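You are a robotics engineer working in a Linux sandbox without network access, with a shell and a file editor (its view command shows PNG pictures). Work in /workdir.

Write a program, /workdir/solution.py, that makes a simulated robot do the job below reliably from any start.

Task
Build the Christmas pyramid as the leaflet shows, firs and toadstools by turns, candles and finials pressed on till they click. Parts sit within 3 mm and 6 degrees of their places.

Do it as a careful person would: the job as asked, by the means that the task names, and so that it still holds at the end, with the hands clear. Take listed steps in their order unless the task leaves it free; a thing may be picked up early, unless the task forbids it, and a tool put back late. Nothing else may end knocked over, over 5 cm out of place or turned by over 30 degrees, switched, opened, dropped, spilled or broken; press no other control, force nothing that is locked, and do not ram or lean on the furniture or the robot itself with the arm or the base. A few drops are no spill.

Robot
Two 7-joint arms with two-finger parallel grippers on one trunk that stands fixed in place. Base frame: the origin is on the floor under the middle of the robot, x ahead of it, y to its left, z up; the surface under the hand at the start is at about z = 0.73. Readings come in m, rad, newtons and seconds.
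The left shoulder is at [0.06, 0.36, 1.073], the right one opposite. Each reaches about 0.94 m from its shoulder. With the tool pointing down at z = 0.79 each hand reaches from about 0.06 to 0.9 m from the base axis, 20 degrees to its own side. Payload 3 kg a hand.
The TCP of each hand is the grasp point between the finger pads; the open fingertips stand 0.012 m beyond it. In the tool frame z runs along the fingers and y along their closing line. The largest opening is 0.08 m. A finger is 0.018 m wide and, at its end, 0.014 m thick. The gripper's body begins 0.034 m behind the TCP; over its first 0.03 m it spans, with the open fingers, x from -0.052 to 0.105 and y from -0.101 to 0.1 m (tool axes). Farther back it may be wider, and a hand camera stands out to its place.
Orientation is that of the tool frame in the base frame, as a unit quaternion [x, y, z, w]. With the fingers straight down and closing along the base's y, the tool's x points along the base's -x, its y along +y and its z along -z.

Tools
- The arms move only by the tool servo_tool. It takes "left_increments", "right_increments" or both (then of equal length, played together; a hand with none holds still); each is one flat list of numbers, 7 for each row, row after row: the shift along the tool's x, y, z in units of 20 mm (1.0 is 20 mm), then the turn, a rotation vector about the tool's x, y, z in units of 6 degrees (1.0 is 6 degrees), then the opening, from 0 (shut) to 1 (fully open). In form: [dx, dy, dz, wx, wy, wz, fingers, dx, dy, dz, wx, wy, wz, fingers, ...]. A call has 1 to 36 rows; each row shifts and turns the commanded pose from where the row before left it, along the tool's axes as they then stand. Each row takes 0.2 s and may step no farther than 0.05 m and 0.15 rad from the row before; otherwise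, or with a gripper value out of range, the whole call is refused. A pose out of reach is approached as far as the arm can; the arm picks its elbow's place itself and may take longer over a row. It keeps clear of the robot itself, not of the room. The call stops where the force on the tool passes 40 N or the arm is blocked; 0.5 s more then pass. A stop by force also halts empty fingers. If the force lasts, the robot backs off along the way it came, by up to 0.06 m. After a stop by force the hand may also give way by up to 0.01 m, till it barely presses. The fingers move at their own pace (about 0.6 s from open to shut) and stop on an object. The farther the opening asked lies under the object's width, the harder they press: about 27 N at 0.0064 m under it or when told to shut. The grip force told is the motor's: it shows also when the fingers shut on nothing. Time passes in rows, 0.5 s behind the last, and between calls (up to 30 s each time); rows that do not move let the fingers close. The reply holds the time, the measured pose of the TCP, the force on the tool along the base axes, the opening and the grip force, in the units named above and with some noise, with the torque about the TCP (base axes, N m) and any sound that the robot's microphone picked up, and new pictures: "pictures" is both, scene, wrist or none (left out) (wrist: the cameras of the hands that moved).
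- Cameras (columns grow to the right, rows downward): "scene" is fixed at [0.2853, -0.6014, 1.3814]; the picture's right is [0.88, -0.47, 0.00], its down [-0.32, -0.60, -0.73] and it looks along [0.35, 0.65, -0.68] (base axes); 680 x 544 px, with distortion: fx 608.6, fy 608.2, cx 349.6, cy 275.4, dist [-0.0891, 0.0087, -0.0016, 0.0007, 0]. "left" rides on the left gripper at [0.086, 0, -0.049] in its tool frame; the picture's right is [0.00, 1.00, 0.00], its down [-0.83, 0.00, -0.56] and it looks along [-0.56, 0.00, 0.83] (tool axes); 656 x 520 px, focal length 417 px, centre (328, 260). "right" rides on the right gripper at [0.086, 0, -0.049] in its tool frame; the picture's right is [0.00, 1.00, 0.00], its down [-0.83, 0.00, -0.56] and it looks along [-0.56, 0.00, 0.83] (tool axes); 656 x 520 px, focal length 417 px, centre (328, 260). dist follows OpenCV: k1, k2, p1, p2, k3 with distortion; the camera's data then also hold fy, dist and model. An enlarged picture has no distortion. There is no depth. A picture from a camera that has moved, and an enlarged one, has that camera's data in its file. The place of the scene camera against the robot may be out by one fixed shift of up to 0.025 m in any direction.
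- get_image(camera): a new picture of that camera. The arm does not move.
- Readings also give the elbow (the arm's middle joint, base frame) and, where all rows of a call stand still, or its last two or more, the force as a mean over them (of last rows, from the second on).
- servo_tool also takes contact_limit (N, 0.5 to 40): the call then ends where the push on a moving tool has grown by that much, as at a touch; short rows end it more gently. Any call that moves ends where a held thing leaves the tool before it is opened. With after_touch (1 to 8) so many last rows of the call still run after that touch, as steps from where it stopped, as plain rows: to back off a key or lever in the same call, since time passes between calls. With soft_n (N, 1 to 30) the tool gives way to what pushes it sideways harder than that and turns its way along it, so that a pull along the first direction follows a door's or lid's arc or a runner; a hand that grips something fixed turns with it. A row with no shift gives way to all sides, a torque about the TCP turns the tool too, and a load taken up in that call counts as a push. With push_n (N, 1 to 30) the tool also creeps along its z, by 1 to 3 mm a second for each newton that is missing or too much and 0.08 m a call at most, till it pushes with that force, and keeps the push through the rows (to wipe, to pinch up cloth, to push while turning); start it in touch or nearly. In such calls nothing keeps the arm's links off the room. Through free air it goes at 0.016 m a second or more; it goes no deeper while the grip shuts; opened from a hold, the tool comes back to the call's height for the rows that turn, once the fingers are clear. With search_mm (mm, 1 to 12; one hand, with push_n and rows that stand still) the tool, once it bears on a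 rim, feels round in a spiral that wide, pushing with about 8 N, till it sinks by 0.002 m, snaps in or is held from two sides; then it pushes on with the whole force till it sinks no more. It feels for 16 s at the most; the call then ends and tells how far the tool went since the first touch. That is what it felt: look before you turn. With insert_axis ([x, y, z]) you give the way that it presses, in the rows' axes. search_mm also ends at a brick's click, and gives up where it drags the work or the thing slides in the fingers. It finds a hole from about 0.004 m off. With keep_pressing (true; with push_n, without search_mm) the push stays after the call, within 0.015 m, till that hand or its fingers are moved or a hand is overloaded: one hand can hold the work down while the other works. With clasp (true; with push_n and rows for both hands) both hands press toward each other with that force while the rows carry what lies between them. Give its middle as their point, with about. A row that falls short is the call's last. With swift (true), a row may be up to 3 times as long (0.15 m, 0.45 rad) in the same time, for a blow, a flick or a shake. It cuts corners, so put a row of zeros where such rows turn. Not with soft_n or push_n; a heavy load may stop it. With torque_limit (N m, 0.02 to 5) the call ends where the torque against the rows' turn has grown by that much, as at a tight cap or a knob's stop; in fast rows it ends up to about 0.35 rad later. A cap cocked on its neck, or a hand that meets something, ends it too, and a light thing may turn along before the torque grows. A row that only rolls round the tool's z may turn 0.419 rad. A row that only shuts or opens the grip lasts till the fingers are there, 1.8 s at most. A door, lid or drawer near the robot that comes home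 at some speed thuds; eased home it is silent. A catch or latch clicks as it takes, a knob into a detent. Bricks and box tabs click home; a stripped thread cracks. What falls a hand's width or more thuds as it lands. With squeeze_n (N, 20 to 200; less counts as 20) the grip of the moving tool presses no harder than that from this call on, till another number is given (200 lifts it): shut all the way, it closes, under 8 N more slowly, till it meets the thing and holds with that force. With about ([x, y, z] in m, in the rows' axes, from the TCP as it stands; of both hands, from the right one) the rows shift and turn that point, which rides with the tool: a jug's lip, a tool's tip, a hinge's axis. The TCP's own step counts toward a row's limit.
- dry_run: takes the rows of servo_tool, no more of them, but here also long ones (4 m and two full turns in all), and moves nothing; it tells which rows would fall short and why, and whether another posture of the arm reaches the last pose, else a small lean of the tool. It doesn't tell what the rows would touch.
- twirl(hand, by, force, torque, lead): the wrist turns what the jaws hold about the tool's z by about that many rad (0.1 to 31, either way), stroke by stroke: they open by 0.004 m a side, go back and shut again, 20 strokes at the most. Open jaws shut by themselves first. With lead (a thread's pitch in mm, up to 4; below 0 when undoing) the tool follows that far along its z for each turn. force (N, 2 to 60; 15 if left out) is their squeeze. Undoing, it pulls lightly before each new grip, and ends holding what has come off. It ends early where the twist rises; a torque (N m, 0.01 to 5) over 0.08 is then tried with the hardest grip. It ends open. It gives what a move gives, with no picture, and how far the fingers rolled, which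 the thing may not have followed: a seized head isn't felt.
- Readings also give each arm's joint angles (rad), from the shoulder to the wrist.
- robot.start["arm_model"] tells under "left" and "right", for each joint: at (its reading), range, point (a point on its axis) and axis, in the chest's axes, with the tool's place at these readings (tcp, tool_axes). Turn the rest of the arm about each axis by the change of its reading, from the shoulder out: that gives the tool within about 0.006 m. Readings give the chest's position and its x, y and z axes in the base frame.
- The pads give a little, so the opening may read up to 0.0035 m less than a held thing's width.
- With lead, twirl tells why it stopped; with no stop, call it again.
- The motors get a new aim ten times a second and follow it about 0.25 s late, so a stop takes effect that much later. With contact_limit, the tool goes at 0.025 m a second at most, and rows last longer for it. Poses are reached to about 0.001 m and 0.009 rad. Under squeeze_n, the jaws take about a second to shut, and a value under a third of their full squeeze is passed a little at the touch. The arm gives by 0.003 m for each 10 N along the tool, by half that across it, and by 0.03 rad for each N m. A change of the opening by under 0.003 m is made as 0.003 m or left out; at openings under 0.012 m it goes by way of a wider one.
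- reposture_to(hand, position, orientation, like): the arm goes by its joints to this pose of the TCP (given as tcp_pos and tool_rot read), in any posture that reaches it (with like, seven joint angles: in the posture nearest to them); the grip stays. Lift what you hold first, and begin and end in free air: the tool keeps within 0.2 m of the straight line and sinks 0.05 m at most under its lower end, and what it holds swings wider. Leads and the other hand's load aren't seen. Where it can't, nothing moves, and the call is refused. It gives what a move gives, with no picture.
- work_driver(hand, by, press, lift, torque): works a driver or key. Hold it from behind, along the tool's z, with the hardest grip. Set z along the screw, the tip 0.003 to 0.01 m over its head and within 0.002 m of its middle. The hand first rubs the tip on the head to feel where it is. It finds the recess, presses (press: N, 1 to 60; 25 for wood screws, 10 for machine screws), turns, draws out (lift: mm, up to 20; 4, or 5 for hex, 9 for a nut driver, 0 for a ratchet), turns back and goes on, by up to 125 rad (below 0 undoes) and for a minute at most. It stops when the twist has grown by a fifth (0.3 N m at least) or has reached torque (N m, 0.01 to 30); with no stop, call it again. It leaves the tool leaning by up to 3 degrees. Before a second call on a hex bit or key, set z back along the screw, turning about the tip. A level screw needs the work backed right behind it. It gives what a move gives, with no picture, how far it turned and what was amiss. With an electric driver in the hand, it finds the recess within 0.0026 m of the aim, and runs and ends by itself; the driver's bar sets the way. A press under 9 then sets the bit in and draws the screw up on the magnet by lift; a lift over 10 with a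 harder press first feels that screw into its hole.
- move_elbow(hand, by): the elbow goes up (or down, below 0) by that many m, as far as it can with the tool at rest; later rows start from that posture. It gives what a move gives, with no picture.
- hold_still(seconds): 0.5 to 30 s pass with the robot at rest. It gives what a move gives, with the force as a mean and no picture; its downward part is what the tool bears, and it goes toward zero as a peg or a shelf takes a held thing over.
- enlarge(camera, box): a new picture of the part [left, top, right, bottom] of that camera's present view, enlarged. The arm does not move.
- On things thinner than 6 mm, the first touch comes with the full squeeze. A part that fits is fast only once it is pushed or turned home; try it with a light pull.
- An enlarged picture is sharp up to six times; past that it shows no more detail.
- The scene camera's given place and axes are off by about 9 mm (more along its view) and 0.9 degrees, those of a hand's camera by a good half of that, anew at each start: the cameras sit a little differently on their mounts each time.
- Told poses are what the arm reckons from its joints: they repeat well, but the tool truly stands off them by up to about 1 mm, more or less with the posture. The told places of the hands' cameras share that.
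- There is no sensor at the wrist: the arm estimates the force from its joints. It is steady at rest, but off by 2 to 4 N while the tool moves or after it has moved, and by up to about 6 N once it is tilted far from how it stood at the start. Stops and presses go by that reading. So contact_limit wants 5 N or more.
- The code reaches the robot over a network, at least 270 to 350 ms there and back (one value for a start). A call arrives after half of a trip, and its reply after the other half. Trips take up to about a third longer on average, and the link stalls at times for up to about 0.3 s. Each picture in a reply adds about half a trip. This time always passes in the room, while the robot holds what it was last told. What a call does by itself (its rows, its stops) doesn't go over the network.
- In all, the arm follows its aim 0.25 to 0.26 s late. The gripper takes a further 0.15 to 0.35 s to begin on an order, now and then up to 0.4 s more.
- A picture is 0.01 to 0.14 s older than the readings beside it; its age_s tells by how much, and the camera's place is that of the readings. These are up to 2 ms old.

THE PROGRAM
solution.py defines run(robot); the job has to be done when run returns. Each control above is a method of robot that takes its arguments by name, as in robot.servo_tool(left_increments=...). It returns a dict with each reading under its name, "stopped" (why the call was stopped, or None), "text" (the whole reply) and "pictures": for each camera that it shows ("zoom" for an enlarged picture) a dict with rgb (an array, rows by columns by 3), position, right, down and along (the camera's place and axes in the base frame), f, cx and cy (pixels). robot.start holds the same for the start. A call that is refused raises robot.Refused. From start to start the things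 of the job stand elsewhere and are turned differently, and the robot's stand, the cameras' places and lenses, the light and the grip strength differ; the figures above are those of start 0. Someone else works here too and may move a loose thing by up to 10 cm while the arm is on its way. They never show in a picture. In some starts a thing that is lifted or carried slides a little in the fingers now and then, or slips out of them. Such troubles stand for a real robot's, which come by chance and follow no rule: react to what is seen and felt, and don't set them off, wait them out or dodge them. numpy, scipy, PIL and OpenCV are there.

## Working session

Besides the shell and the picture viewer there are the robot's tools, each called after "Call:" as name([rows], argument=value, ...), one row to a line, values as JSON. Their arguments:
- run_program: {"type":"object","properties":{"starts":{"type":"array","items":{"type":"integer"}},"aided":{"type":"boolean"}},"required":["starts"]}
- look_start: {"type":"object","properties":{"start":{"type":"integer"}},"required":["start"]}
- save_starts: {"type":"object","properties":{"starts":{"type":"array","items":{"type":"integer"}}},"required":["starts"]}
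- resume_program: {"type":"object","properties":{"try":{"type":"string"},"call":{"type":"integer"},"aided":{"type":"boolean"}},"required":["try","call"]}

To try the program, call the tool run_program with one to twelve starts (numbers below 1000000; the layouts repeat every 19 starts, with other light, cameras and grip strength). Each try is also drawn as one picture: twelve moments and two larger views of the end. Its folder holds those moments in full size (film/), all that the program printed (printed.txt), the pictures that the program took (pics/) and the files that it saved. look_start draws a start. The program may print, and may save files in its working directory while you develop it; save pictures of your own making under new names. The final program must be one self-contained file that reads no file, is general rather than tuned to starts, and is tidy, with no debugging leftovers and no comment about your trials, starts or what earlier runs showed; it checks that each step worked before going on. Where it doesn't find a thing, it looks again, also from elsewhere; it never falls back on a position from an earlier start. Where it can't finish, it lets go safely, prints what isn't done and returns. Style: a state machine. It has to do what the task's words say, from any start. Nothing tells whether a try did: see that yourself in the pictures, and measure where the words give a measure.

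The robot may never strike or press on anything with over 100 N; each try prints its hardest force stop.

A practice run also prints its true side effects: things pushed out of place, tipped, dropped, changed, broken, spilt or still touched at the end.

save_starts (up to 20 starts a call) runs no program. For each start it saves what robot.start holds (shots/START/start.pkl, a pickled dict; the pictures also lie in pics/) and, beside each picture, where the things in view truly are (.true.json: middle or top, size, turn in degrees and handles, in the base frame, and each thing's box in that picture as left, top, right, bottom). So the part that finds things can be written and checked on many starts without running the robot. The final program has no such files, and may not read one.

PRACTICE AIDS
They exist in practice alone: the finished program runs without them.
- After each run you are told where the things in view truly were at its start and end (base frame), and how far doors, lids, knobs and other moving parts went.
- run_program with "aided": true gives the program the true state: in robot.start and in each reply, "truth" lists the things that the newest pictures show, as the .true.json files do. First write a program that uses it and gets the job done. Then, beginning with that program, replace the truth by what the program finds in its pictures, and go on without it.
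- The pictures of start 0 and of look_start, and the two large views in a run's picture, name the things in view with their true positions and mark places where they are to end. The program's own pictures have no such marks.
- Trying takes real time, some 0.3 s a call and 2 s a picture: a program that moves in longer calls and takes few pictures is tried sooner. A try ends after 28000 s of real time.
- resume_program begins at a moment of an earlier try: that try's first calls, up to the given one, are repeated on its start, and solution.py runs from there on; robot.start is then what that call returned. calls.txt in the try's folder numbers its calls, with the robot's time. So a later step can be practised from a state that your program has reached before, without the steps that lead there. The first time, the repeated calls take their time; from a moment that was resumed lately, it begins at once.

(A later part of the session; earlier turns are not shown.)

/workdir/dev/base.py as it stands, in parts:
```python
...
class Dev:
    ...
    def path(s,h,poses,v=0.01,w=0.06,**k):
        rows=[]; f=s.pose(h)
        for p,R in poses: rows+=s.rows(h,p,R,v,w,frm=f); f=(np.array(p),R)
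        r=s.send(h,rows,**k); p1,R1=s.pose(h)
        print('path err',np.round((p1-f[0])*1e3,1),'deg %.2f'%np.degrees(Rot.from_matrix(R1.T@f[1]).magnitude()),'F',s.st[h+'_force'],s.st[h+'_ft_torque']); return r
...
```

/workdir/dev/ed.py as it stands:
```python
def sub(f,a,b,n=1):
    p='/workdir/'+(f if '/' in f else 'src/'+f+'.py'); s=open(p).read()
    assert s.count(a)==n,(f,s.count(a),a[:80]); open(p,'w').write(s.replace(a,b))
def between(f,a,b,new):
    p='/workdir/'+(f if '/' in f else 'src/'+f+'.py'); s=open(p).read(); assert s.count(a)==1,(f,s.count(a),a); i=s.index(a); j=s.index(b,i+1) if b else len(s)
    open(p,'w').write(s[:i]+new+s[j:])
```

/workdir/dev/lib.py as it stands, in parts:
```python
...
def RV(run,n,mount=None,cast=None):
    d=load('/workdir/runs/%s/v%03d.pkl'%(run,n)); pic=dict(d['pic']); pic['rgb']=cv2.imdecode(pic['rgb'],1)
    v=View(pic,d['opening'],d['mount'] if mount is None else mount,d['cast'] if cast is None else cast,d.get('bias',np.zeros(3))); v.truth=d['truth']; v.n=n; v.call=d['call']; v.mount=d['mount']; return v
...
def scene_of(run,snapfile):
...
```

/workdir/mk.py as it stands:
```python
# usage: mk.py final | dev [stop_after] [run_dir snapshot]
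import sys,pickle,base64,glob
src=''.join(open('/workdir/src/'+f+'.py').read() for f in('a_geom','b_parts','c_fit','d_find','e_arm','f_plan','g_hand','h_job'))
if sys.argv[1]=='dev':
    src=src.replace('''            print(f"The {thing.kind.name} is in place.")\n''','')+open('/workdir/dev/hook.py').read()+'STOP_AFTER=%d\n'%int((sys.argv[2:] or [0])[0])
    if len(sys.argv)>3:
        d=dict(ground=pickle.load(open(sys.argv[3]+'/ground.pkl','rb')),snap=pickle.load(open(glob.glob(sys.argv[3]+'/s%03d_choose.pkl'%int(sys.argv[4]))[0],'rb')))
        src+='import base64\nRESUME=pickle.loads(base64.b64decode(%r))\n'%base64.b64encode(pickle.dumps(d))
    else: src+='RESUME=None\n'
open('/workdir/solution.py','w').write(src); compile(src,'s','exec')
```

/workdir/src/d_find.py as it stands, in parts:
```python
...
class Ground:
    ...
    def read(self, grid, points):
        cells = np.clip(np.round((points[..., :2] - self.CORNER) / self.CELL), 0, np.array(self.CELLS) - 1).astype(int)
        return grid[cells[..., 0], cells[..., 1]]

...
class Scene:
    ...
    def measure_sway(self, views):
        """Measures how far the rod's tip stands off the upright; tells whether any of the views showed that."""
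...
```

Call:
run_program(starts=[378,345,346,347,348,349], aided=true)

```text
start 378: the program ran to its end; ended at 598 s after 247 calls; force stops 0; side effects: none; picture: runs/038_start378/film.png
truly, at the start (base frame, m): pyramid foot middle [0.752, -0.004, 0.752], turned -86.0 degrees; pyramid turntable middle [0.775, 0.251, 0.829], turned -25.0 degrees; little fir middle [0.738, 0.424, 0.739], turned 14.0 degrees; toadstool middle [0.655, 0.237, 0.761], turned -90.0 degrees; little fir middle [0.638, 0.298, 0.768], turned 59.0 degrees; toadstool middle [0.732, 0.126, 0.743], turned 3.0 degrees; cross beam middle [0.59, 0.263, 0.754], turned -90.0 degrees; turned pillar middle [0.694, -0.165, 0.814], turned -87.0 degrees; turned pillar middle [0.629, -0.169, 0.814], turned -87.0 degrees; vane wheel middle [0.793, -0.27, 0.774], turned -87.0 degrees; red finial middle [0.63, -0.291, 0.749], turned 108.0 degrees; red finial middle [0.596, -0.428, 0.739], turned -126.0 degrees; pyramid candle middle [0.678, -0.221, 0.775], turned -87.0 degrees; pyramid candle middle [0.681, -0.265, 0.775], turned -87.0 degrees; pyramid candle middle [0.683, -0.309, 0.775], turned -87.0 degrees; pyramid candle middle [0.686, -0.353, 0.775], turned -87.0 degrees
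truly, at the end (base frame, m): pyramid foot middle [0.643, -0.017, 0.752], turned 171.0 degrees; pyramid turntable middle [0.643, -0.017, 0.843], turned -2.0 degrees; little fir middle [0.667, -0.042, 0.81], turned -43.0 degrees; toadstool middle [0.617, -0.041, 0.803], turned -112.0 degrees; little fir middle [0.619, 0.008, 0.81], turned 145.0 degrees; toadstool middle [0.668, 0.007, 0.804], turned -11.0 degrees; cross beam middle [0.59, 0.263, 0.754], turned -90.0 degrees; turned pillar middle [0.715, -0.028, 0.828], turned -87.0 degrees; turned pillar middle [0.572, -0.006, 0.828], turned -74.0 degrees; vane wheel middle [0.793, -0.27, 0.774], turned -87.0 degrees; red finial middle [0.628, -0.292, 0.749], turned -163.0 degrees; red finial middle [0.596, -0.428, 0.739], turned -126.0 degrees; pyramid candle middle [0.598, 0.044, 0.791], turned -62.0 degrees; pyramid candle middle [0.705, 0.028, 0.791], turned 109.0 degrees; pyramid candle middle [0.689, -0.079, 0.791], turned -26.0 degrees; pyramid candle middle [0.582, -0.062, 0.791], turned -72.0 degrees
ck (most recent call last):
  File "solution.py", line 2661, in run
    try: j.run()
         ~~~~~^^
  File "solution.py", line 2051, in run
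    state = state()
  File "solution.py", line 2595, in g
    try: r=f(self)
           ~^^^^^^
  File "solution.py", line 2243, in gauge
    if views and not self.scene.measure_sway(views):
                     ~~~~~~~~~~~~~~~~~~~~~~~^^^^^^^
  File "solution.py", line 2636, in ms
    r=_ms(self,views); t=[x for v in views for x in v.truth if 'turntable' in x['name']][-1:]; f=[x for v in views for x in v.truth if 'foot' in x['name']][-1:]
                                                    ^^^^^^^
AttributeError: 'View' object has no attribute 'truth'

sim 597 real 952 cpu 152 calls 247 views 78

start 345: the program ran to its end; ended at 522 s after 209 calls; force stops 0; side effects: none; picture: runs/038_start345/film.png
truly, at the start (base frame, m): pyramid foot middle [0.751, 0.093, 0.752], turned -97.0 degrees; pyramid turntable middle [0.76, 0.345, 0.829], turned -88.0 degrees; little fir middle [0.73, 0.529, 0.739], turned 5.0 degrees; toadstool middle [0.661, 0.336, 0.761], turned -88.0 degrees; little fir middle [0.659, 0.386, 0.768], turned -88.0 degrees; toadstool middle [0.78, 0.259, 0.761], turned 57.0 degrees; cross beam middle [0.58, 0.259, 0.746], turned -65.0 degrees; turned pillar middle [0.662, -0.062, 0.814], turned -91.0 degrees; turned pillar middle [0.597, -0.061, 0.814], turned -91.0 degrees; vane wheel middle [0.753, -0.173, 0.774], turned -91.0 degrees; red finial middle [0.601, -0.168, 0.749], turned -126.0 degrees; red finial middle [0.583, -0.32, 0.739], turned 174.0 degrees; pyramid candle middle [0.642, -0.116, 0.775], turned -91.0 degrees; pyramid candle middle [0.641, -0.16, 0.775], turned -91.0 degrees; pyramid candle middle [0.641, -0.204, 0.775], turned -91.0 degrees; pyramid candle middle [0.64, -0.248, 0.775], turned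 -91.0 degrees
truly, at the end (base frame, m): pyramid foot middle [0.651, 0.08, 0.752], turned 170.0 degrees; pyramid turntable middle [0.651, 0.081, 0.843], turned -103.0 degrees; little fir middle [0.622, 0.062, 0.81], turned -102.0 degrees; toadstool middle [0.669, 0.051, 0.803], turned -88.0 degrees; little fir middle [0.681, 0.099, 0.81], turned -119.0 degrees; toadstool middle [0.633, 0.11, 0.803], turned 119.0 degrees; cross beam middle [0.58, 0.259, 0.746], turned -65.0 degrees; turned pillar middle [0.722, 0.068, 0.828], turned -76.0 degrees; turned pillar middle [0.58, 0.093, 0.828], turned -76.0 degrees; vane wheel middle [0.753, -0.173, 0.774], turned -91.0 degrees; red finial middle [0.599, -0.166, 0.749], turned 144.0 degrees; red finial middle [0.583, -0.32, 0.739], turned 174.0 degrees; pyramid candle middle [0.607, 0.143, 0.791], turned -90.0 degrees; pyramid candle middle [0.714, 0.124, 0.791], turned -120.0 degrees; pyramid candle middle [0.695, 0.018, 0.791], turned -17.0 degrees; pyramid candle middle [0.589, 0.037, 0.791], turned -63.0 degrees
ck (most recent call last):
  File "solution.py", line 2661, in run
    try: j.run()
         ~~~~~^^
  File "solution.py", line 2051, in run
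    state = state()
  File "solution.py", line 2595, in g
    try: r=f(self)
           ~^^^^^^
  File "solution.py", line 2243, in gauge
    if views and not self.scene.measure_sway(views):
                     ~~~~~~~~~~~~~~~~~~~~~~~^^^^^^^
  File "solution.py", line 2636, in ms
    r=_ms(self,views); t=[x for v in views for x in v.truth if 'turntable' in x['name']][-1:]; f=[x for v in views for x in v.truth if 'foot' in x['name']][-1:]
                                                    ^^^^^^^
AttributeError: 'View' object has no attribute 'truth'

sim 521 real 869 cpu 142 calls 209 views 73

start 346: the program ran to its end; ended at 553 s after 235 calls; force stops 0; side effects: none; picture: runs/038_start346/film.png
truly, at the start (base frame, m): pyramid foot middle [0.8, 0.151, 0.752], turned 13.0 degrees; pyramid turntable middle [0.867, 0.369, 0.829], turned -166.0 degrees; little fir middle [0.83, 0.56, 0.758], turned -6.0 degrees; toadstool middle [0.739, 0.394, 0.761], turned 71.0 degrees; little fir middle [0.749, 0.448, 0.768], turned 144.0 degrees; toadstool middle [0.761, 0.327, 0.761], turned -90.0 degrees; cross beam middle [0.695, 0.401, 0.754], turned -90.0 degrees; turned pillar middle [0.76, -0.015, 0.814], turned -90.0 degrees; turned pillar middle [0.695, -0.015, 0.814], turned -90.0 degrees; vane wheel middle [0.853, -0.125, 0.774], turned -90.0 degrees; red finial middle [0.703, -0.112, 0.749], turned 33.0 degrees; red finial middle [0.694, -0.199, 0.749], turned 99.0 degrees; pyramid candle middle [0.741, -0.07, 0.775], turned -90.0 degrees; pyramid candle middle [0.741, -0.114, 0.775], turned -90.0 degrees; pyramid candle middle [0.741, -0.158, 0.775], turned -90.0 degrees; pyramid candle middle [0.741, -0.202, 0.775], turned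 -90.0 degrees
truly, at the end (base frame, m): pyramid foot middle [0.74, 0.141, 0.752], turned -10.0 degrees; pyramid turntable middle [0.74, 0.141, 0.843], turned -109.0 degrees; little fir middle [0.709, 0.125, 0.81], turned 21.0 degrees; toadstool middle [0.725, 0.172, 0.803], turned 176.0 degrees; little fir middle [0.772, 0.156, 0.81], turned 69.0 degrees; toadstool middle [0.756, 0.11, 0.803], turned 28.0 degrees; cross beam middle [0.695, 0.401, 0.754], turned -90.0 degrees; turned pillar middle [0.67, 0.153, 0.828], turned -90.0 degrees; turned pillar middle [0.812, 0.129, 0.828], turned -60.0 degrees; vane wheel middle [0.853, -0.125, 0.774], turned -90.0 degrees; red finial middle [0.702, -0.11, 0.749], turned 123.0 degrees; red finial middle [0.693, -0.199, 0.749], turned -171.0 degrees; pyramid candle middle [0.696, 0.203, 0.791], turned -105.0 degrees; pyramid candle middle [0.803, 0.185, 0.791], turned -151.0 degrees; pyramid candle middle [0.785, 0.079, 0.791], turned -122.0 degrees; pyramid candle middle [0.678, 0.097, 0.791], turned -62.0 degrees
lift: the turntable has left the fingers
ck (most recent call last):
  File "solution.py", line 2661, in run
    try: j.run()
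         ~~~~~^^
  File "solution.py", line 2051, in run
    state = state()
  File "solution.py", line 2595, in g
    try: r=f(self)
           ~^^^^^^
  File "solution.py", line 2243, in gauge
    if views and not self.scene.measure_sway(views):
                     ~~~~~~~~~~~~~~~~~~~~~~~^^^^^^^
  File "solution.py", line 2636, in ms
    r=_ms(self,views); t=[x for v in views for x in v.truth if 'turntable' in x['name']][-1:]; f=[x for v in views for x in v.truth if 'foot' in x['name']][-1:]
                                                    ^^^^^^^
AttributeError: 'View' object has no attribute 'truth'

sim 552 real 894 cpu 137 calls 235 views 80

start 347: the program ran to its end; ended at 518 s after 223 calls; force stops 0; side effects: none; picture: runs/038_start347/film.png
truly, at the start (base frame, m): pyramid foot middle [0.755, 0.106, 0.752], turned 12.0 degrees; pyramid turntable middle [0.858, 0.346, 0.829], turned -89.0 degrees; little fir middle [0.72, 0.526, 0.758], turned 111.0 degrees; toadstool middle [0.75, 0.365, 0.761], turned 70.0 degrees; little fir middle [0.834, 0.478, 0.768], turned 2.0 degrees; toadstool middle [0.759, 0.289, 0.761], turned -89.0 degrees; cross beam middle [0.692, 0.362, 0.754], turned -89.0 degrees; turned pillar middle [0.71, -0.065, 0.814], turned -90.0 degrees; turned pillar middle [0.645, -0.065, 0.814], turned -90.0 degrees; vane wheel middle [0.803, -0.175, 0.774], turned -90.0 degrees; red finial middle [0.572, -0.072, 0.739], turned -75.0 degrees; red finial middle [0.648, -0.301, 0.739], turned -109.0 degrees; pyramid candle middle [0.691, -0.12, 0.775], turned -90.0 degrees; pyramid candle middle [0.691, -0.164, 0.775], turned -90.0 degrees; pyramid candle middle [0.691, -0.208, 0.775], turned -90.0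 degrees; pyramid candle middle [0.691, -0.252, 0.775], turned -90.0 degrees
truly, at the end (base frame, m): pyramid foot middle [0.692, 0.091, 0.752], turned -10.0 degrees; pyramid turntable middle [0.692, 0.091, 0.843], turned 138.0 degrees; little fir middle [0.694, 0.057, 0.81], turned -38.0 degrees; toadstool middle [0.658, 0.09, 0.804], turned 175.0 degrees; little fir middle [0.69, 0.126, 0.81], turned -73.0 degrees; toadstool middle [0.727, 0.093, 0.803], turned 76.0 degrees; cross beam middle [0.692, 0.362, 0.754], turned -89.0 degrees; turned pillar middle [0.763, 0.078, 0.828], turned -90.0 degrees; turned pillar middle [0.621, 0.104, 0.828], turned -90.0 degrees; vane wheel middle [0.803, -0.175, 0.774], turned -90.0 degrees; red finial middle [0.572, -0.072, 0.739], turned -75.0 degrees; red finial middle [0.648, -0.301, 0.739], turned -109.0 degrees; pyramid candle middle [0.648, 0.154, 0.791], turned -90.0 degrees; pyramid candle middle [0.755, 0.135, 0.791], turned -121.0 degrees; pyramid candle middle [0.735, 0.028, 0.791], turned -41.0 degrees; pyramid candle middle [0.629, 0.048, 0.791], turned -61.0 degrees
ck (most recent call last):
  File "solution.py", line 2661, in run
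    try: j.run()
         ~~~~~^^
  File "solution.py", line 2051, in run
    state = state()
  File "solution.py", line 2595, in g
    try: r=f(self)
           ~^^^^^^
  File "solution.py", line 2243, in gauge
    if views and not self.scene.measure_sway(views):
                     ~~~~~~~~~~~~~~~~~~~~~~~^^^^^^^
  File "solution.py", line 2636, in ms
    r=_ms(self,views); t=[x for v in views for x in v.truth if 'turntable' in x['name']][-1:]; f=[x for v in views for x in v.truth if 'foot' in x['name']][-1:]
                                                    ^^^^^^^
AttributeError: 'View' object has no attribute 'truth'

sim 518 real 852 cpu 126 calls 223 views 75

start 348: the program ran to its end; ended at 546 s after 226 calls; force stops 0; side effects: none; picture: runs/038_start348/film.png
truly, at the start (base frame, m): pyramid foot middle [0.759, 0.187, 0.752], turned -87.0 degrees; pyramid turntable middle [0.824, 0.395, 0.829], turned 84.0 degrees; little fir middle [0.706, 0.609, 0.758], turned 11.0 degrees; toadstool middle [0.737, 0.436, 0.761], turned -91.0 degrees; little fir middle [0.737, 0.486, 0.768], turned -91.0 degrees; toadstool middle [0.736, 0.386, 0.761], turned -91.0 degrees; cross beam middle [0.672, 0.462, 0.754], turned -91.0 degrees; turned pillar middle [0.71, 0.035, 0.814], turned -90.0 degrees; turned pillar middle [0.645, 0.035, 0.814], turned -90.0 degrees; vane wheel middle [0.803, -0.075, 0.774], turned -90.0 degrees; red finial middle [0.628, -0.007, 0.749], turned -39.0 degrees; red finial middle [0.641, -0.19, 0.739], turned 96.0 degrees; pyramid candle middle [0.691, -0.02, 0.775], turned -90.0 degrees; pyramid candle middle [0.691, -0.064, 0.775], turned -90.0 degrees; pyramid candle middle [0.691, -0.108, 0.775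], turned -90.0 degrees; pyramid candle middle [0.691, -0.152, 0.775], turned -90.0 degrees
truly, at the end (base frame, m): pyramid foot middle [0.69, 0.181, 0.752], turned -10.0 degrees; pyramid turntable middle [0.69, 0.181, 0.843], turned 146.0 degrees; little fir middle [0.696, 0.147, 0.81], turned 177.0 degrees; toadstool middle [0.656, 0.174, 0.803], turned 45.0 degrees; little fir middle [0.683, 0.215, 0.81], turned -61.0 degrees; toadstool middle [0.724, 0.187, 0.804], turned 62.0 degrees; cross beam middle [0.672, 0.462, 0.754], turned -91.0 degrees; turned pillar middle [0.761, 0.169, 0.828], turned -75.0 degrees; turned pillar middle [0.619, 0.192, 0.828], turned -105.0 degrees; vane wheel middle [0.803, -0.075, 0.774], turned -90.0 degrees; red finial middle [0.627, -0.008, 0.749], turned -129.0 degrees; red finial middle [0.641, -0.19, 0.739], turned 96.0 degrees; pyramid candle middle [0.646, 0.243, 0.791], turned -29.0 degrees; pyramid candle middle [0.752, 0.225, 0.791], turned -119.0 degrees; pyramid candle middle [0.734, 0.118, 0.791], turned -30.0 degrees; pyramid candle middle [0.628, 0.136, 0.791], turned -61.0 degrees
ck (most recent call last):
  File "solution.py", line 2661, in run
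    try: j.run()
         ~~~~~^^
  File "solution.py", line 2051, in run
    state = state()
  File "solution.py", line 2595, in g
    try: r=f(self)
           ~^^^^^^
  File "solution.py", line 2243, in gauge
    if views and not self.scene.measure_sway(views):
                     ~~~~~~~~~~~~~~~~~~~~~~~^^^^^^^
  File "solution.py", line 2636, in ms
    r=_ms(self,views); t=[x for v in views for x in v.truth if 'turntable' in x['name']][-1:]; f=[x for v in views for x in v.truth if 'foot' in x['name']][-1:]
                                                    ^^^^^^^
AttributeError: 'View' object has no attribute 'truth'

sim 545 real 877 cpu 133 calls 226 views 75

start 349: the program ran to its end; ended at 569 s after 230 calls; force stops 0; side effects: none; picture: runs/038_start349/film.png
truly, at the start (base frame, m): pyramid foot middle [0.753, 0.056, 0.752], turned -86.0 degrees; pyramid turntable middle [0.808, 0.313, 0.829], turned 78.0 degrees; little fir middle [0.708, 0.435, 0.758], turned 130.0 degrees; toadstool middle [0.69, 0.23, 0.761], turned -61.0 degrees; little fir middle [0.67, 0.335, 0.768], turned -90.0 degrees; toadstool middle [0.832, 0.173, 0.743], turned -132.0 degrees; cross beam middle [0.572, 0.197, 0.746], turned 82.0 degrees; turned pillar middle [0.665, -0.116, 0.814], turned -87.0 degrees; turned pillar middle [0.6, -0.119, 0.814], turned -87.0 degrees; vane wheel middle [0.763, -0.222, 0.774], turned -87.0 degrees; red finial middle [0.534, -0.236, 0.739], turned -40.0 degrees; red finial middle [0.61, -0.356, 0.739], turned -119.0 degrees; pyramid candle middle [0.649, -0.172, 0.775], turned -87.0 degrees; pyramid candle middle [0.651, -0.216, 0.775], turned -87.0 degrees; pyramid candle middle [0.653, -0.26, 0.775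], turned -87.0 degrees; pyramid candle middle [0.655, -0.304, 0.775], turned -87.0 degrees
truly, at the end (base frame, m): pyramid foot middle [0.679, 0.03, 0.752], turned -9.0 degrees; pyramid turntable middle [0.679, 0.03, 0.843], turned 170.0 degrees; little fir middle [0.707, 0.05, 0.81], turned 132.0 degrees; toadstool middle [0.699, 0.001, 0.803], turned 164.0 degrees; little fir middle [0.65, 0.009, 0.81], turned 75.0 degrees; toadstool middle [0.659, 0.058, 0.804], turned -71.0 degrees; cross beam middle [0.572, 0.197, 0.746], turned 82.0 degrees; turned pillar middle [0.75, 0.018, 0.828], turned -87.0 degrees; turned pillar middle [0.608, 0.042, 0.828], turned -102.0 degrees; vane wheel middle [0.763, -0.222, 0.774], turned -87.0 degrees; red finial middle [0.534, -0.236, 0.739], turned -40.0 degrees; red finial middle [0.61, -0.356, 0.739], turned -119.0 degrees; pyramid candle middle [0.634, 0.092, 0.791], turned -58.0 degrees; pyramid candle middle [0.741, 0.074, 0.791], turned -102.0 degrees; pyramid candle middle [0.617, -0.014, 0.791], turned -72.0 degrees; pyramid candle middle [0.723, -0.032, 0.791], turned -26.0 degrees
ck (most recent call last):
  File "solution.py", line 2661, in run
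    try: j.run()
         ~~~~~^^
  File "solution.py", line 2051, in run
    state = state()
  File "solution.py", line 2595, in g
    try: r=f(self)
           ~^^^^^^
  File "solution.py", line 2243, in gauge
    if views and not self.scene.measure_sway(views):
                     ~~~~~~~~~~~~~~~~~~~~~~~^^^^^^^
  File "solution.py", line 2636, in ms
    r=_ms(self,views); t=[x for v in views for x in v.truth if 'turntable' in x['name']][-1:]; f=[x for v in views for x in v.truth if 'foot' in x['name']][-1:]
                                                    ^^^^^^^
AttributeError: 'View' object has no attribute 'truth'

sim 568 real 904 cpu 139 calls 230 views 76
```

```bash
cd /workdir && cat > /tmp/e.py <<'E'
exec(open('dev/ed.py').read())
sub('dev/hook.py',"t=[x for v in views for x in v.truth if 'turntable' in x['name']][-1:]; f=[x for v in views for x in v.truth if 'foot' in x['name']][-1:]","T=JOB[0].robot.truth or (); t=[x for x in T if 'turntable' in x['name']]; f=[x for x in T if 'foot' in x['name']]")
E
python3 /tmp/e.py; n=$(ls runs/038_start378 | grep gauge | head -1 | sed 's/s\([0-9]*\)_.*/\1/'); echo $n; python3 mk.py dev 0; cat > /tmp/a.py <<'E'
exec(open('/workdir/dev/lib.py').read())
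import os
for r in sorted(glob.glob('runs/038_*')):
    run=os.path.basename(r); sc,S=scene_of(run,'s*_gauge'); ns=sorted(int(f[-7:-4]) for f in glob.glob(r+'/v*.pkl'))[-2:]; V=[RV(run,n) for n in ns]; out=[]
    for v in V: out.append((sc.measure_sway([v]),sc.sway[:2]*1e3))
    T=V[-1].truth; print(run,out,[(2e3*(np.array(a['centre'])-b['centre'])[:2],a['tilt']) for a in T if 'turntable' in a['name'] for b in T if 'foot' in b['name']])
E
OMP_NUM_THREADS=1 python3 /tmp/a.py
```

```text
236
038_start345 [(True, array([ 0.2, -0.3])), (True, array([0.8, 0.4]))] [(array([0., 2.]), 0)]
038_start346 [(True, array([ 0.7, -0.9])), (True, array([0.9, 0. ]))] [(array([0., 0.]), 0)]
038_start347 [(True, array([0.4, 0.3])), (True, array([1.4, 0.9]))] [(array([0., 0.]), 0)]
038_start348 [(True, array([-0.9,  0.8])), (True, array([0. , 0.6]))] [(array([0., 0.]), 0)]
038_start349 [(True, array([ 0.5, -1. ])), (True, array([-0.5, -0.5]))] [(array([0., 0.]), 0)]
038_start378 [(True, array([-0.2, -0.6])), (True, array([-0.7, -0.2]))] [(array([0., 0.]), 0)]
```

Call:
run_program(starts=[397,350,351,353,354,355], aided=true)

```text
start 397: the program ran to its end; ended at 909 s after 380 calls; force stops 0; side effects: none; picture: runs/039_start397/film.png
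truly, at the start (base frame, m): pyramid foot middle [0.752, -0.004, 0.752], turned -86.0 degrees; pyramid turntable middle [0.775, 0.251, 0.829], turned -25.0 degrees; little fir middle [0.738, 0.424, 0.739], turned 14.0 degrees; toadstool middle [0.655, 0.237, 0.761], turned -90.0 degrees; little fir middle [0.638, 0.298, 0.768], turned 59.0 degrees; toadstool middle [0.732, 0.126, 0.743], turned 3.0 degrees; cross beam middle [0.59, 0.263, 0.754], turned -90.0 degrees; turned pillar middle [0.694, -0.165, 0.814], turned -87.0 degrees; turned pillar middle [0.629, -0.169, 0.814], turned -87.0 degrees; vane wheel middle [0.793, -0.27, 0.774], turned -87.0 degrees; red finial middle [0.63, -0.291, 0.749], turned 108.0 degrees; red finial middle [0.596, -0.428, 0.739], turned -126.0 degrees; pyramid candle middle [0.678, -0.221, 0.775], turned -87.0 degrees; pyramid candle middle [0.681, -0.265, 0.775], turned -87.0 degrees; pyramid candle middle [0.683, -0.309, 0.775], turned -87.0 degrees; pyramid candle middle [0.686, -0.353, 0.775], turned -87.0 degrees
truly, at the end (base frame, m): pyramid foot middle [0.641, -0.02, 0.752], turned 170.0 degrees; pyramid turntable middle [0.641, -0.02, 0.843], turned 3.0 degrees; little fir middle [0.666, -0.044, 0.81], turned -35.0 degrees; toadstool middle [0.617, -0.046, 0.804], turned -109.0 degrees; little fir middle [0.615, 0.003, 0.81], turned 163.0 degrees; toadstool middle [0.664, 0.005, 0.803], turned -7.0 degrees; cross beam middle [0.64, -0.02, 0.884], turned 170.0 degrees; turned pillar middle [0.711, -0.032, 0.829], turned -75.0 degrees; turned pillar middle [0.57, -0.008, 0.829], turned -89.0 degrees; vane wheel middle [0.64, -0.02, 0.94], turned -27.0 degrees; red finial middle [0.57, -0.008, 0.902], turned 154.0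 degrees; red finial middle [0.711, -0.032, 0.902], turned -90.0 degrees; pyramid candle middle [0.596, 0.042, 0.791], turned -59.0 degrees; pyramid candle middle [0.578, -0.064, 0.791], turned -116.0 degrees; pyramid candle middle [0.703, 0.024, 0.791], turned -55.0 degrees; pyramid candle middle [0.685, -0.083, 0.791], turned -27.0 degrees
check: the fir shows 3.5 mm and 1.7 degrees off
aim: as the candle sits in the fingers, the hand cannot bring it home
aim: as the candle sits in the fingers, the hand cannot bring it home
The pyramid is built.
sim 909 real 1365 cpu 172 calls 380 views 115

start 350: the program ran to its end; ended at 788 s after 323 calls; force stops 0; side effects: none; picture: runs/039_start350/film.png
truly, at the start (base frame, m): pyramid foot middle [0.797, 0.14, 0.752], turned -96.0 degrees; pyramid turntable middle [0.843, 0.341, 0.829], turned -56.0 degrees; little fir middle [0.655, 0.551, 0.758], turned -164.0 degrees; toadstool middle [0.72, 0.385, 0.761], turned -90.0 degrees; little fir middle [0.72, 0.435, 0.768], turned -90.0 degrees; toadstool middle [0.684, 0.27, 0.743], turned -175.0 degrees; cross beam middle [0.655, 0.41, 0.754], turned -90.0 degrees; turned pillar middle [0.71, -0.015, 0.814], turned -90.0 degrees; turned pillar middle [0.645, -0.015, 0.814], turned -90.0 degrees; vane wheel middle [0.803, -0.125, 0.774], turned -90.0 degrees; red finial middle [0.627, -0.102, 0.749], turned 175.0 degrees; red finial middle [0.642, -0.18, 0.751], turned -90.0 degrees; pyramid candle middle [0.691, -0.07, 0.775], turned -90.0 degrees; pyramid candle middle [0.691, -0.114, 0.775], turned -90.0 degrees; pyramid candle middle [0.691, -0.158, 0.775], turned -90.0 degrees; pyramid candle middle [0.691, -0.202, 0.775], turned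 -90.0 degrees
truly, at the end (base frame, m): pyramid foot middle [0.687, 0.131, 0.752], turned -8.0 degrees; pyramid turntable middle [0.687, 0.13, 0.843], turned -43.0 degrees; little fir middle [0.722, 0.131, 0.81], turned 120.0 degrees; toadstool middle [0.688, 0.095, 0.803], turned 88.0 degrees; little fir middle [0.651, 0.129, 0.81], turned -1.0 degrees; toadstool middle [0.686, 0.165, 0.803], turned 166.0 degrees; cross beam middle [0.687, 0.131, 0.884], turned -8.0 degrees; turned pillar middle [0.759, 0.12, 0.829], turned 1.0 degrees; turned pillar middle [0.616, 0.141, 0.829], turned -75.0 degrees; vane wheel middle [0.686, 0.13, 0.94], turned -60.0 degrees; red finial middle [0.759, 0.12, 0.902], turned -91.0 degrees; red finial middle [0.616, 0.141, 0.902], turned 20.0 degrees; pyramid candle middle [0.641, 0.192, 0.791], turned -89.0 degrees; pyramid candle middle [0.748, 0.176, 0.791], turned -135.0 degrees; pyramid candle middle [0.733, 0.069, 0.791], turned -17.0 degrees; pyramid candle middle [0.626, 0.085, 0.791], turned -62.0 degrees
The pyramid is built.
sim 787 real 1202 cpu 161 calls 323 views 101

start 351: the program ran to its end; ended at 741 s after 307 calls; force stops 0; side effects: none; picture: runs/039_start351/film.png
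truly, at the start (base frame, m): pyramid foot middle [0.717, 0.103, 0.752], turned -88.0 degrees; pyramid turntable middle [0.767, 0.374, 0.829], turned -90.0 degrees; little fir middle [0.648, 0.501, 0.758], turned -122.0 degrees; toadstool middle [0.67, 0.335, 0.761], turned -90.0 degrees; little fir middle [0.67, 0.385, 0.768], turned -90.0 degrees; toadstool middle [0.619, 0.197, 0.743], turned 11.0 degrees; cross beam middle [0.605, 0.36, 0.754], turned -90.0 degrees; turned pillar middle [0.659, -0.056, 0.814], turned -87.0 degrees; turned pillar middle [0.594, -0.06, 0.814], turned -87.0 degrees; vane wheel middle [0.759, -0.161, 0.774], turned -87.0 degrees; red finial middle [0.599, -0.16, 0.749], turned 119.0 degrees; red finial middle [0.58, -0.335, 0.739], turned -120.0 degrees; pyramid candle middle [0.643, -0.112, 0.775], turned -87.0 degrees; pyramid candle middle [0.646, -0.156, 0.775], turned -87.0 degrees; pyramid candle middle [0.649, -0.2, 0.775], turned -87.0 degrees; pyramid candle middle [0.651, -0.244, 0.775], turned -87.0 degrees
truly, at the end (base frame, m): pyramid foot middle [0.73, 0.091, 0.752], turned -10.0 degrees; pyramid turntable middle [0.73, 0.09, 0.843], turned -31.0 degrees; little fir middle [0.763, 0.099, 0.81], turned -152.0 degrees; toadstool middle [0.738, 0.056, 0.803], turned 121.0 degrees; little fir middle [0.695, 0.082, 0.81], turned 30.0 degrees; toadstool middle [0.721, 0.124, 0.804], turned 41.0 degrees; cross beam middle [0.729, 0.091, 0.884], turned 170.0 degrees; turned pillar middle [0.659, 0.103, 0.829], turned -86.0 degrees; turned pillar middle [0.801, 0.078, 0.829], turned -87.0 degrees; vane wheel middle [0.73, 0.091, 0.94], turned -57.0 degrees; red finial middle [0.658, 0.103, 0.903], turned 158.0 degrees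; pyramid candle middle [0.686, 0.153, 0.791], turned -115.0 degrees; pyramid candle middle [0.792, 0.134, 0.791], turned -86.0 degrees; pyramid candle middle [0.773, 0.028, 0.791], turned -101.0 degrees; pyramid candle middle [0.667, 0.047, 0.791], turned -70.0 degrees
The pyramid is built.
sim 741 real 1159 cpu 156 calls 307 views 95

start 353: the program ran to its end; ended at 752 s after 311 calls; force stops 0; side effects: none; picture: runs/039_start353/film.png
truly, at the start (base frame, m): pyramid foot middle [0.787, 0.154, 0.752], turned -93.0 degrees; pyramid turntable middle [0.843, 0.362, 0.829], turned -28.0 degrees; little fir middle [0.762, 0.527, 0.768], turned -46.0 degrees; toadstool middle [0.713, 0.389, 0.761], turned -90.0 degrees; little fir middle [0.696, 0.487, 0.768], turned -72.0 degrees; toadstool middle [0.64, 0.276, 0.743], turned -8.0 degrees; cross beam middle [0.648, 0.414, 0.754], turned -90.0 degrees; turned pillar middle [0.744, -0.011, 0.814], turned -90.0 degrees; turned pillar middle [0.679, -0.01, 0.814], turned -90.0 degrees; vane wheel middle [0.837, -0.121, 0.774], turned -90.0 degrees; red finial middle [0.679, -0.1, 0.749], turned 126.0 degrees; red finial middle [0.626, -0.241, 0.739], turned -173.0 degrees; pyramid candle middle [0.725, -0.066, 0.775], turned -90.0 degrees; pyramid candle middle [0.725, -0.11, 0.775], turned -90.0 degrees; pyramid candle middle [0.725, -0.154, 0.775], turned -90.0 degrees; pyramid candle middle [0.725, -0.198, 0.775], turned -90.0 degrees
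truly, at the end (base frame, m): pyramid foot middle [0.691, 0.13, 0.752], turned -11.0 degrees; pyramid turntable middle [0.691, 0.13, 0.843], turned 42.0 degrees; little fir middle [0.656, 0.131, 0.81], turned 23.0 degrees; toadstool middle [0.689, 0.095, 0.803], turned 130.0 degrees; little fir middle [0.725, 0.128, 0.81], turned 103.0 degrees; toadstool middle [0.692, 0.164, 0.804], turned 31.0 degrees; cross beam middle [0.691, 0.13, 0.884], turned 169.0 degrees; turned pillar middle [0.62, 0.144, 0.828], turned -78.0 degrees; turned pillar middle [0.762, 0.117, 0.828], turned -15.0 degrees; vane wheel middle [0.691, 0.13, 0.94], turned -45.0 degrees; red finial middle [0.62, 0.144, 0.902], turned 153.0 degrees; red finial middle [0.762, 0.117, 0.902], turned -81.0 degrees; pyramid candle middle [0.648, 0.193, 0.791], turned -105.0 degrees; pyramid candle middle [0.754, 0.173, 0.791], turned -151.0 degrees; pyramid candle middle [0.628, 0.087, 0.791], turned -136.0 degrees; pyramid candle middle [0.734, 0.067, 0.791], turned -16.0 degrees
approach: the finial lies 80 mm and 7 degrees off
The pyramid is built.
sim 752 real 1147 cpu 150 calls 311 views 96

start 354: the program ran to its end; ended at 764 s after 319 calls; force stops 0; side effects: none; picture: runs/039_start354/film.png
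truly, at the start (base frame, m): pyramid foot middle [0.723, 0.121, 0.752], turned -87.0 degrees; pyramid turntable middle [0.82, 0.405, 0.829], turned 95.0 degrees; little fir middle [0.746, 0.499, 0.758], turned 177.0 degrees; toadstool middle [0.72, 0.293, 0.761], turned -176.0 degrees; little fir middle [0.67, 0.385, 0.768], turned -90.0 degrees; toadstool middle [0.789, 0.254, 0.761], turned 157.0 degrees; cross beam middle [0.608, 0.375, 0.754], turned 93.0 degrees; turned pillar middle [0.656, -0.058, 0.814], turned -92.0 degrees; turned pillar middle [0.591, -0.056, 0.814], turned -92.0 degrees; vane wheel middle [0.746, -0.171, 0.774], turned -92.0 degrees; red finial middle [0.597, -0.106, 0.749], turned -88.0 degrees; red finial middle [0.578, -0.322, 0.739], turned -40.0 degrees; pyramid candle middle [0.636, -0.113, 0.775], turned -92.0 degrees; pyramid candle middle [0.635, -0.157, 0.775], turned -92.0 degrees; pyramid candle middle [0.634, -0.201, 0.775], turned -92.0 degrees; pyramid candle middle [0.632, -0.245, 0.775], turned -92.0 degrees
truly, at the end (base frame, m): pyramid foot middle [0.639, 0.092, 0.752], turned 170.0 degrees; pyramid turntable middle [0.639, 0.092, 0.843], turned 108.0 degrees; little fir middle [0.655, 0.123, 0.81], turned 143.0 degrees; toadstool middle [0.608, 0.108, 0.804], turned -73.0 degrees; little fir middle [0.623, 0.061, 0.81], turned -106.0 degrees; toadstool middle [0.67, 0.076, 0.803], turned -8.0 degrees; cross beam middle [0.639, 0.092, 0.884], turned 171.0 degrees; turned pillar middle [0.71, 0.08, 0.829], turned -92.0 degrees; turned pillar middle [0.568, 0.104, 0.829], turned -91.0 degrees; vane wheel middle [0.639, 0.092, 0.94], turned -62.0 degrees; red finial middle [0.568, 0.104, 0.902], turned -120.0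 degrees; red finial middle [0.71, 0.08, 0.902], turned -68.0 degrees; pyramid candle middle [0.595, 0.154, 0.791], turned -45.0 degrees; pyramid candle middle [0.701, 0.136, 0.791], turned -122.0 degrees; pyramid candle middle [0.577, 0.048, 0.791], turned -122.0 degrees; pyramid candle middle [0.683, 0.03, 0.791], turned -18.0 degrees
approach: the foot lies 84 mm and 2 degrees off
The pyramid is built.
sim 764 real 1134 cpu 159 calls 319 views 103

start 355: the program ran to its end; ended at 874 s after 370 calls; force stops 0; side effects: none; picture: runs/039_start355/film.png
truly, at the start (base frame, m): pyramid foot middle [0.737, 0.055, 0.752], turned -91.0 degrees; pyramid turntable middle [0.796, 0.239, 0.829], turned 76.0 degrees; little fir middle [0.658, 0.482, 0.739], turned 141.0 degrees; toadstool middle [0.653, 0.286, 0.761], turned -92.0 degrees; little fir middle [0.646, 0.358, 0.768], turned -148.0 degrees; toadstool middle [0.703, 0.252, 0.761], turned -69.0 degrees; cross beam middle [0.545, 0.2, 0.742], turned -65.0 degrees; turned pillar middle [0.687, -0.117, 0.814], turned -94.0 degrees; turned pillar middle [0.622, -0.112, 0.814], turned -94.0 degrees; vane wheel middle [0.771, -0.234, 0.774], turned -94.0 degrees; red finial middle [0.634, -0.166, 0.749], turned 12.0 degrees; red finial middle [0.608, -0.321, 0.749], turned -29.0 degrees; pyramid candle middle [0.664, -0.17, 0.775], turned -94.0 degrees; pyramid candle middle [0.66, -0.214, 0.775], turned -94.0 degrees; pyramid candle middle [0.657, -0.258, 0.775], turned -94.0 degrees; pyramid candle middle [0.654, -0.302, 0.775], turned -94.0 degrees
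truly, at the end (base frame, m): pyramid foot middle [0.678, 0.031, 0.752], turned -10.0 degrees; pyramid turntable middle [0.678, 0.03, 0.843], turned 180.0 degrees; little fir middle [0.703, 0.055, 0.81], turned 79.0 degrees; toadstool middle [0.702, 0.005, 0.803], turned 163.0 degrees; little fir middle [0.653, 0.005, 0.81], turned 1.0 degrees; toadstool middle [0.654, 0.055, 0.804], turned 4.0 degrees; cross beam middle [0.678, 0.031, 0.884], turned 170.0 degrees; turned pillar middle [0.607, 0.043, 0.829], turned -94.0 degrees; turned pillar middle [0.749, 0.018, 0.828], turned -80.0 degrees; vane wheel middle [0.678, 0.03, 0.94], turned -79.0 degrees; red finial middle [0.749, 0.018, 0.902], turned -82.0 degrees; red finial middle [0.607, 0.043, 0.902], turned 154.0 degrees; pyramid candle middle [0.634, 0.093, 0.791], turned -110.0 degrees; pyramid candle middle [0.741, 0.074, 0.791], turned -170.0 degrees; pyramid candle middle [0.615, -0.013, 0.791], turned -81.0 degrees; pyramid candle middle [0.722, -0.032, 0.791], turned -19.0 degrees
lift: the turntable has left the fingers
The pyramid is built.
sim 874 real 1285 cpu 185 calls 370 views 113
```

```bash
cd /workdir; for r in runs/039_*; do echo $r snaps $(grep -c 'heard.*\(snap\|click\)' $r/log.txt) $(grep SWAY $r/log.txt | cut -c1-80); done; awk '/plan finial/{f=1} f&&/PRESS|heard|lim [0-9][0-9]|TAMP|off slot/' runs/039_start351/log.txt | cut -c1-200; n=$(grep -n 'TROUBLE as the candle' runs/039_start397/log.txt | head -1 | cut -d: -f1); sed -n "$((n-24)),$((n+60))p" runs/039_start397/log.txt | grep 'plan\|TROUBLE\|refit\|lag' | cut -c1-150;  n=$(grep -n 'TROUBLE the fir shows' runs/039_start397/log.txt | head -1 | cut -d: -f1); sed -n "$((n-12)),$((n+22))p" runs/039_start397/log.txt | cut -c1-150
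```

```text
runs/039_start350 snaps 6 SWAY True [0.5 6.4 0. ] [(array([0., 6.]), 2)]
runs/039_start351 snaps 6 SWAY True [ 0.1 -0.5 0. ] [(array([ 2., -2.]), 0)]
runs/039_start353 snaps 6 SWAY True [ 0.7 -0.6 0. ] [(array([-2., 0.]), 0)]
runs/039_start354 snaps 6 SWAY True [0.4 0.3 0. ] [(array([0., 0.]), 0)]
runs/039_start355 snaps 6 SWAY True [ 0.9 -0.4 0. ] [(array([ 0., -2.]), 0)]
runs/039_start397 snaps 6 SWAY True [ 0.4 -0.2 0. ] [(array([0., 0.]), 0)]
PRESS t=623 call 256 view 82
   #257 servo r rows 6 lim 31.2 -> z 170.4 F [-0.4, -3.3, 10.0] open 18.0  
   #258 servo r rows 8 lim 22.0 -> z 169.1 F [-2.5, -4.0, 28.7] open 18.0  ['heard: snap']
   #260 servo r rows 1 lim None -> z 169.6 F [0.1, -0.7, -3.2] open 27.0  ['heard: pop']
   off slot [0.4 0.7 1. ]
PRESS t=667 call 275 view 86
   #276 servo r rows 6 lim 30.8 -> z 170.5 F [-6.9, -0.1, 10.0] open 18.0  
   #277 servo r rows 8 lim 22.0 -> z 169.0 F [-6.6, -1.7, 24.7] open 18.0  
   off slot [ 0.3 -0.8  1. ]
TAMP t=683 call 283 view 88
   #284 servo r rows 23 lim 32 -> z 191.8 F [-5.4, -2.4, 25.2] open 0.0  ['heard: snap']
   off slot [ 1.1  0.9 -0.3]
  plan candle right cost 1.0 twist 0 slot tilts 15/15 low at [-0.8  0.  55.9] open 26
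    refit v82 q 0.96 [-1.4 -0.1  2.2] [-0.2  1.4  0.1] err [-0.  -1.3  1. ] tilt 1/0 z0 76
    lag [-0.3 -0.1 -0.3] off [ 0.5  0.  50.5]
  TROUBLE as the candle sits in the fingers, the hand cannot bring it home
    refit v83 q 0.96 [-0.6 -0.   0.1] [0.  0.7 0. ] err [-0.2 -1.6  0.9] tilt 2/0 z0 76
  plan candle right cost 0.4 twist 0 spot tilts 15/17 low at [-3.1 -1.9 57.7] open 13
    refit v84 q 0.96 [ 0.3 -0.  -0.1] [ 0.  -0.5 -0. ] err [0.3 1.2 0.9] tilt 1/2 z0 51
    refit v85 q 0.94 [-3.6 -0.7  0.9] [-0.1  1.6 -0.1] err [-0.4  1.7  0.1] tilt 2/0 z0 0
  plan candle right cost 1.3 twist 0 slot tilts 15/15 low at [-0.8  0.  55.9] open 26
    refit v87 q 0.96 [-1.  -0.1  1. ] [-0.3  1.3  0.1] err [-0.2 -1.5  0.6] tilt 1/0 z0 78
    lag [-0.4  0.3 -0.1] off [ 1.3 -0.  52.1]
  TROUBLE as the candle sits in the fingers, the hand cannot bring it home
    refit v88 q 0.96 [-0.5 -0.   0.1] [-0.   0.6  0. ] err [-0.3 -1.7  0.7] tilt 2/0 z0 78
  plan candle right cost 0.4 twist 0 spot tilts 15/17 low at [-2.2 -0.3 56.9] open 13
    refit v89 q 0.96 [0.8 0.  0.2] [ 0.1 -1.4 -0. ] err [-0.3  1.  -0. ] tilt 1/2 z0 51
INSERT t=268 call 107 view 42
    height 9.6
   #108 servo l rows 7 lim 8 -> z 70.9 F [0.9, -0.2, 4.3] open 21.8  
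    height -1.4
    height -1.4
    height -1.4
RELEASE t=270 call 108 view 42
   #109 servo l rows 1 lim None -> z 70.6 F [1.8, -0.9, 3.0] open 32.8  
   #110 servo l rows 10 lim None -> z 142.4 F [3.2, 0.0, 1.1] open 32.8  
CHECK t=275 call 110 view 43
    sight v43 True q 0.93 [ 0.4  0.1 -0.3] err [ 1.1  0.5 -1.7] tilt 0/0 z0 0 tt lean [-6.2  1.9] yaw 4
    refit v43 q 0.81 [ 2.3 -2.5 -3.6] [-0.6  1.3 -1. ] err [-0.7  0.1  2. ] tilt 2/2 z0 51
  TROUBLE the fir shows 3.5 mm and 1.7 degrees off
RECOVER t=275 call 110 view 43
CHOOSE t=275 call 110 view 43
REVIEW t=275 call 110 view 43
   #111 swing l [531.2 -68.4 968.5] qerr 0.00 open 32.8 
   #112 swing l [561.7  17.9 951.9] qerr 0.04 open 32.8 
   #113 swing l [580.1  -2.6 978.8] qerr 0.04 open 32.8 
   #114 servo l rows 1 lim None -> z 248.6 F [-0.1, -0.3, -0.4] open 80.0  
   #116 swing l [560.  -44.5 978.1] qerr 0.01 open 80.0 
   #118 swing l [573.4 -79.9 978.3] qerr 0.01 open 80.0 
    confirm foot v[44, 45, 46] score 0.48 moved [-0.3 -0.4  2.1] 
    confirm turntable v[44, 45, 46] score 0.83 moved [-0.   1.1 -0.2] 
    confirm fir v[44, 45, 46] score 0.65 moved [-1.6 -0.6  2. ] 
    confirm toadstool v[44, 45, 46] score 0.59 moved [-0.6  2.1  0.3] 
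    confirm pillar v[44, 45, 46] score 0.93 moved [-1.1  0.7  1. ] potted
    confirm pillar v[44, 45, 46] score 0.91 moved [-0.8  2.1  1. ] potted
    confirm toadstool v[44, 45, 46] score 0.97 moved [-0.3  0.1  0.1] 
    confirm candle v[44, 45, 46] score 0.92 moved [-2.2  2.9  3.4] potted
    confirm candle v[44, 45, 46] score 0.92 moved [-1.2  2.2  2. ] potted
    confirm fir v[44, 45, 46] score 0.75 moved [ 0.8  0.4 -0.2] 
    confirm finial v[44, 45, 46] score 0.87 moved [-0.4  0.3  3. ] 
    forgot [] missing []
   cpu 9.6
```

```bash
cd /workdir && grep -h -o "heard: [a-z, ]*" runs/*/log.txt | sort | uniq -c; grep -l 'pop' runs/*/log.txt; grep -B7 -A3 'heard: .*pop' runs/039_start351/log.txt | cut -c1-200; grep -h -A3 '^RELEASE' runs/03[4-9]*/log.txt runs/02[5-9]*/log.txt | python3 -c "
import sys,re,numpy as np
L=sys.stdin.read().split('RELEASE')[1:]; out=[]
for b in L:
    m=re.findall(r'servo \w rows (\d+) lim None -> z ([\d.]+) F \[([^\]]*)\] open ([\d.]+)',b)
    if len(m)==3: out.append((float(m[0][2].split(',')[2]),float(m[0][3])))
out=np.array(out); 
for nm,k in(('candle',out[:,1]<15),('other',out[:,1]>15)): print(nm,k.sum(),np.percentile(out[k,0],[0,2,10,25,50,75,90,100]))
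"; grep -n -B3 -A3 '^ *259\b' runs/039_start351/calls.txt | cut -c1-250
```

```text
      1 heard: pop
    503 heard: snap
      5 heard: thud
runs/039_start351/log.txt
   #257 servo r rows 6 lim 31.2 -> z 170.4 F [-0.4, -3.3, 10.0] open 18.0  
    height -1.2
    height -1.2
   #258 servo r rows 8 lim 22.0 -> z 169.1 F [-2.5, -4.0, 28.7] open 18.0  ['heard: snap']
    height -2.5
RELEASE t=628 call 258 view 82
   #259 servo r rows 3 lim None -> z 169.1 F [-0.6, -3.0, 19.1] open 18.0  
   #260 servo r rows 1 lim None -> z 169.6 F [0.1, -0.7, -3.2] open 27.0  ['heard: pop']
   #261 servo r rows 8 lim None -> z 209.2 F [0.5, -2.4, -5.0] open 27.0  
CHECK t=634 call 261 view 83
    sight v83 True q 0.92 [ 0.2 -0.2 -0. ] err [-0.6 -1.1 -0.8] tilt 0/0 z0 0 tt lean [-0.2  0.5] yaw 149
candle 145 [ 4.3  9.2 10.3 11.1 11.9 13.1 14.1 19.8]
other 73 [ 3.3    4.288  8.72  10.    11.3   16.3   19.08  21.6  ]
256-256 623.0 s servo_tool
257-257 625.0 s servo_tool
258-258 627.5 s servo_tool
259:259 628.9 s servo_tool
260-260 631.2 s servo_tool
261-261 633.7 s servo_tool
262-262 638.0 s reposture_to
```

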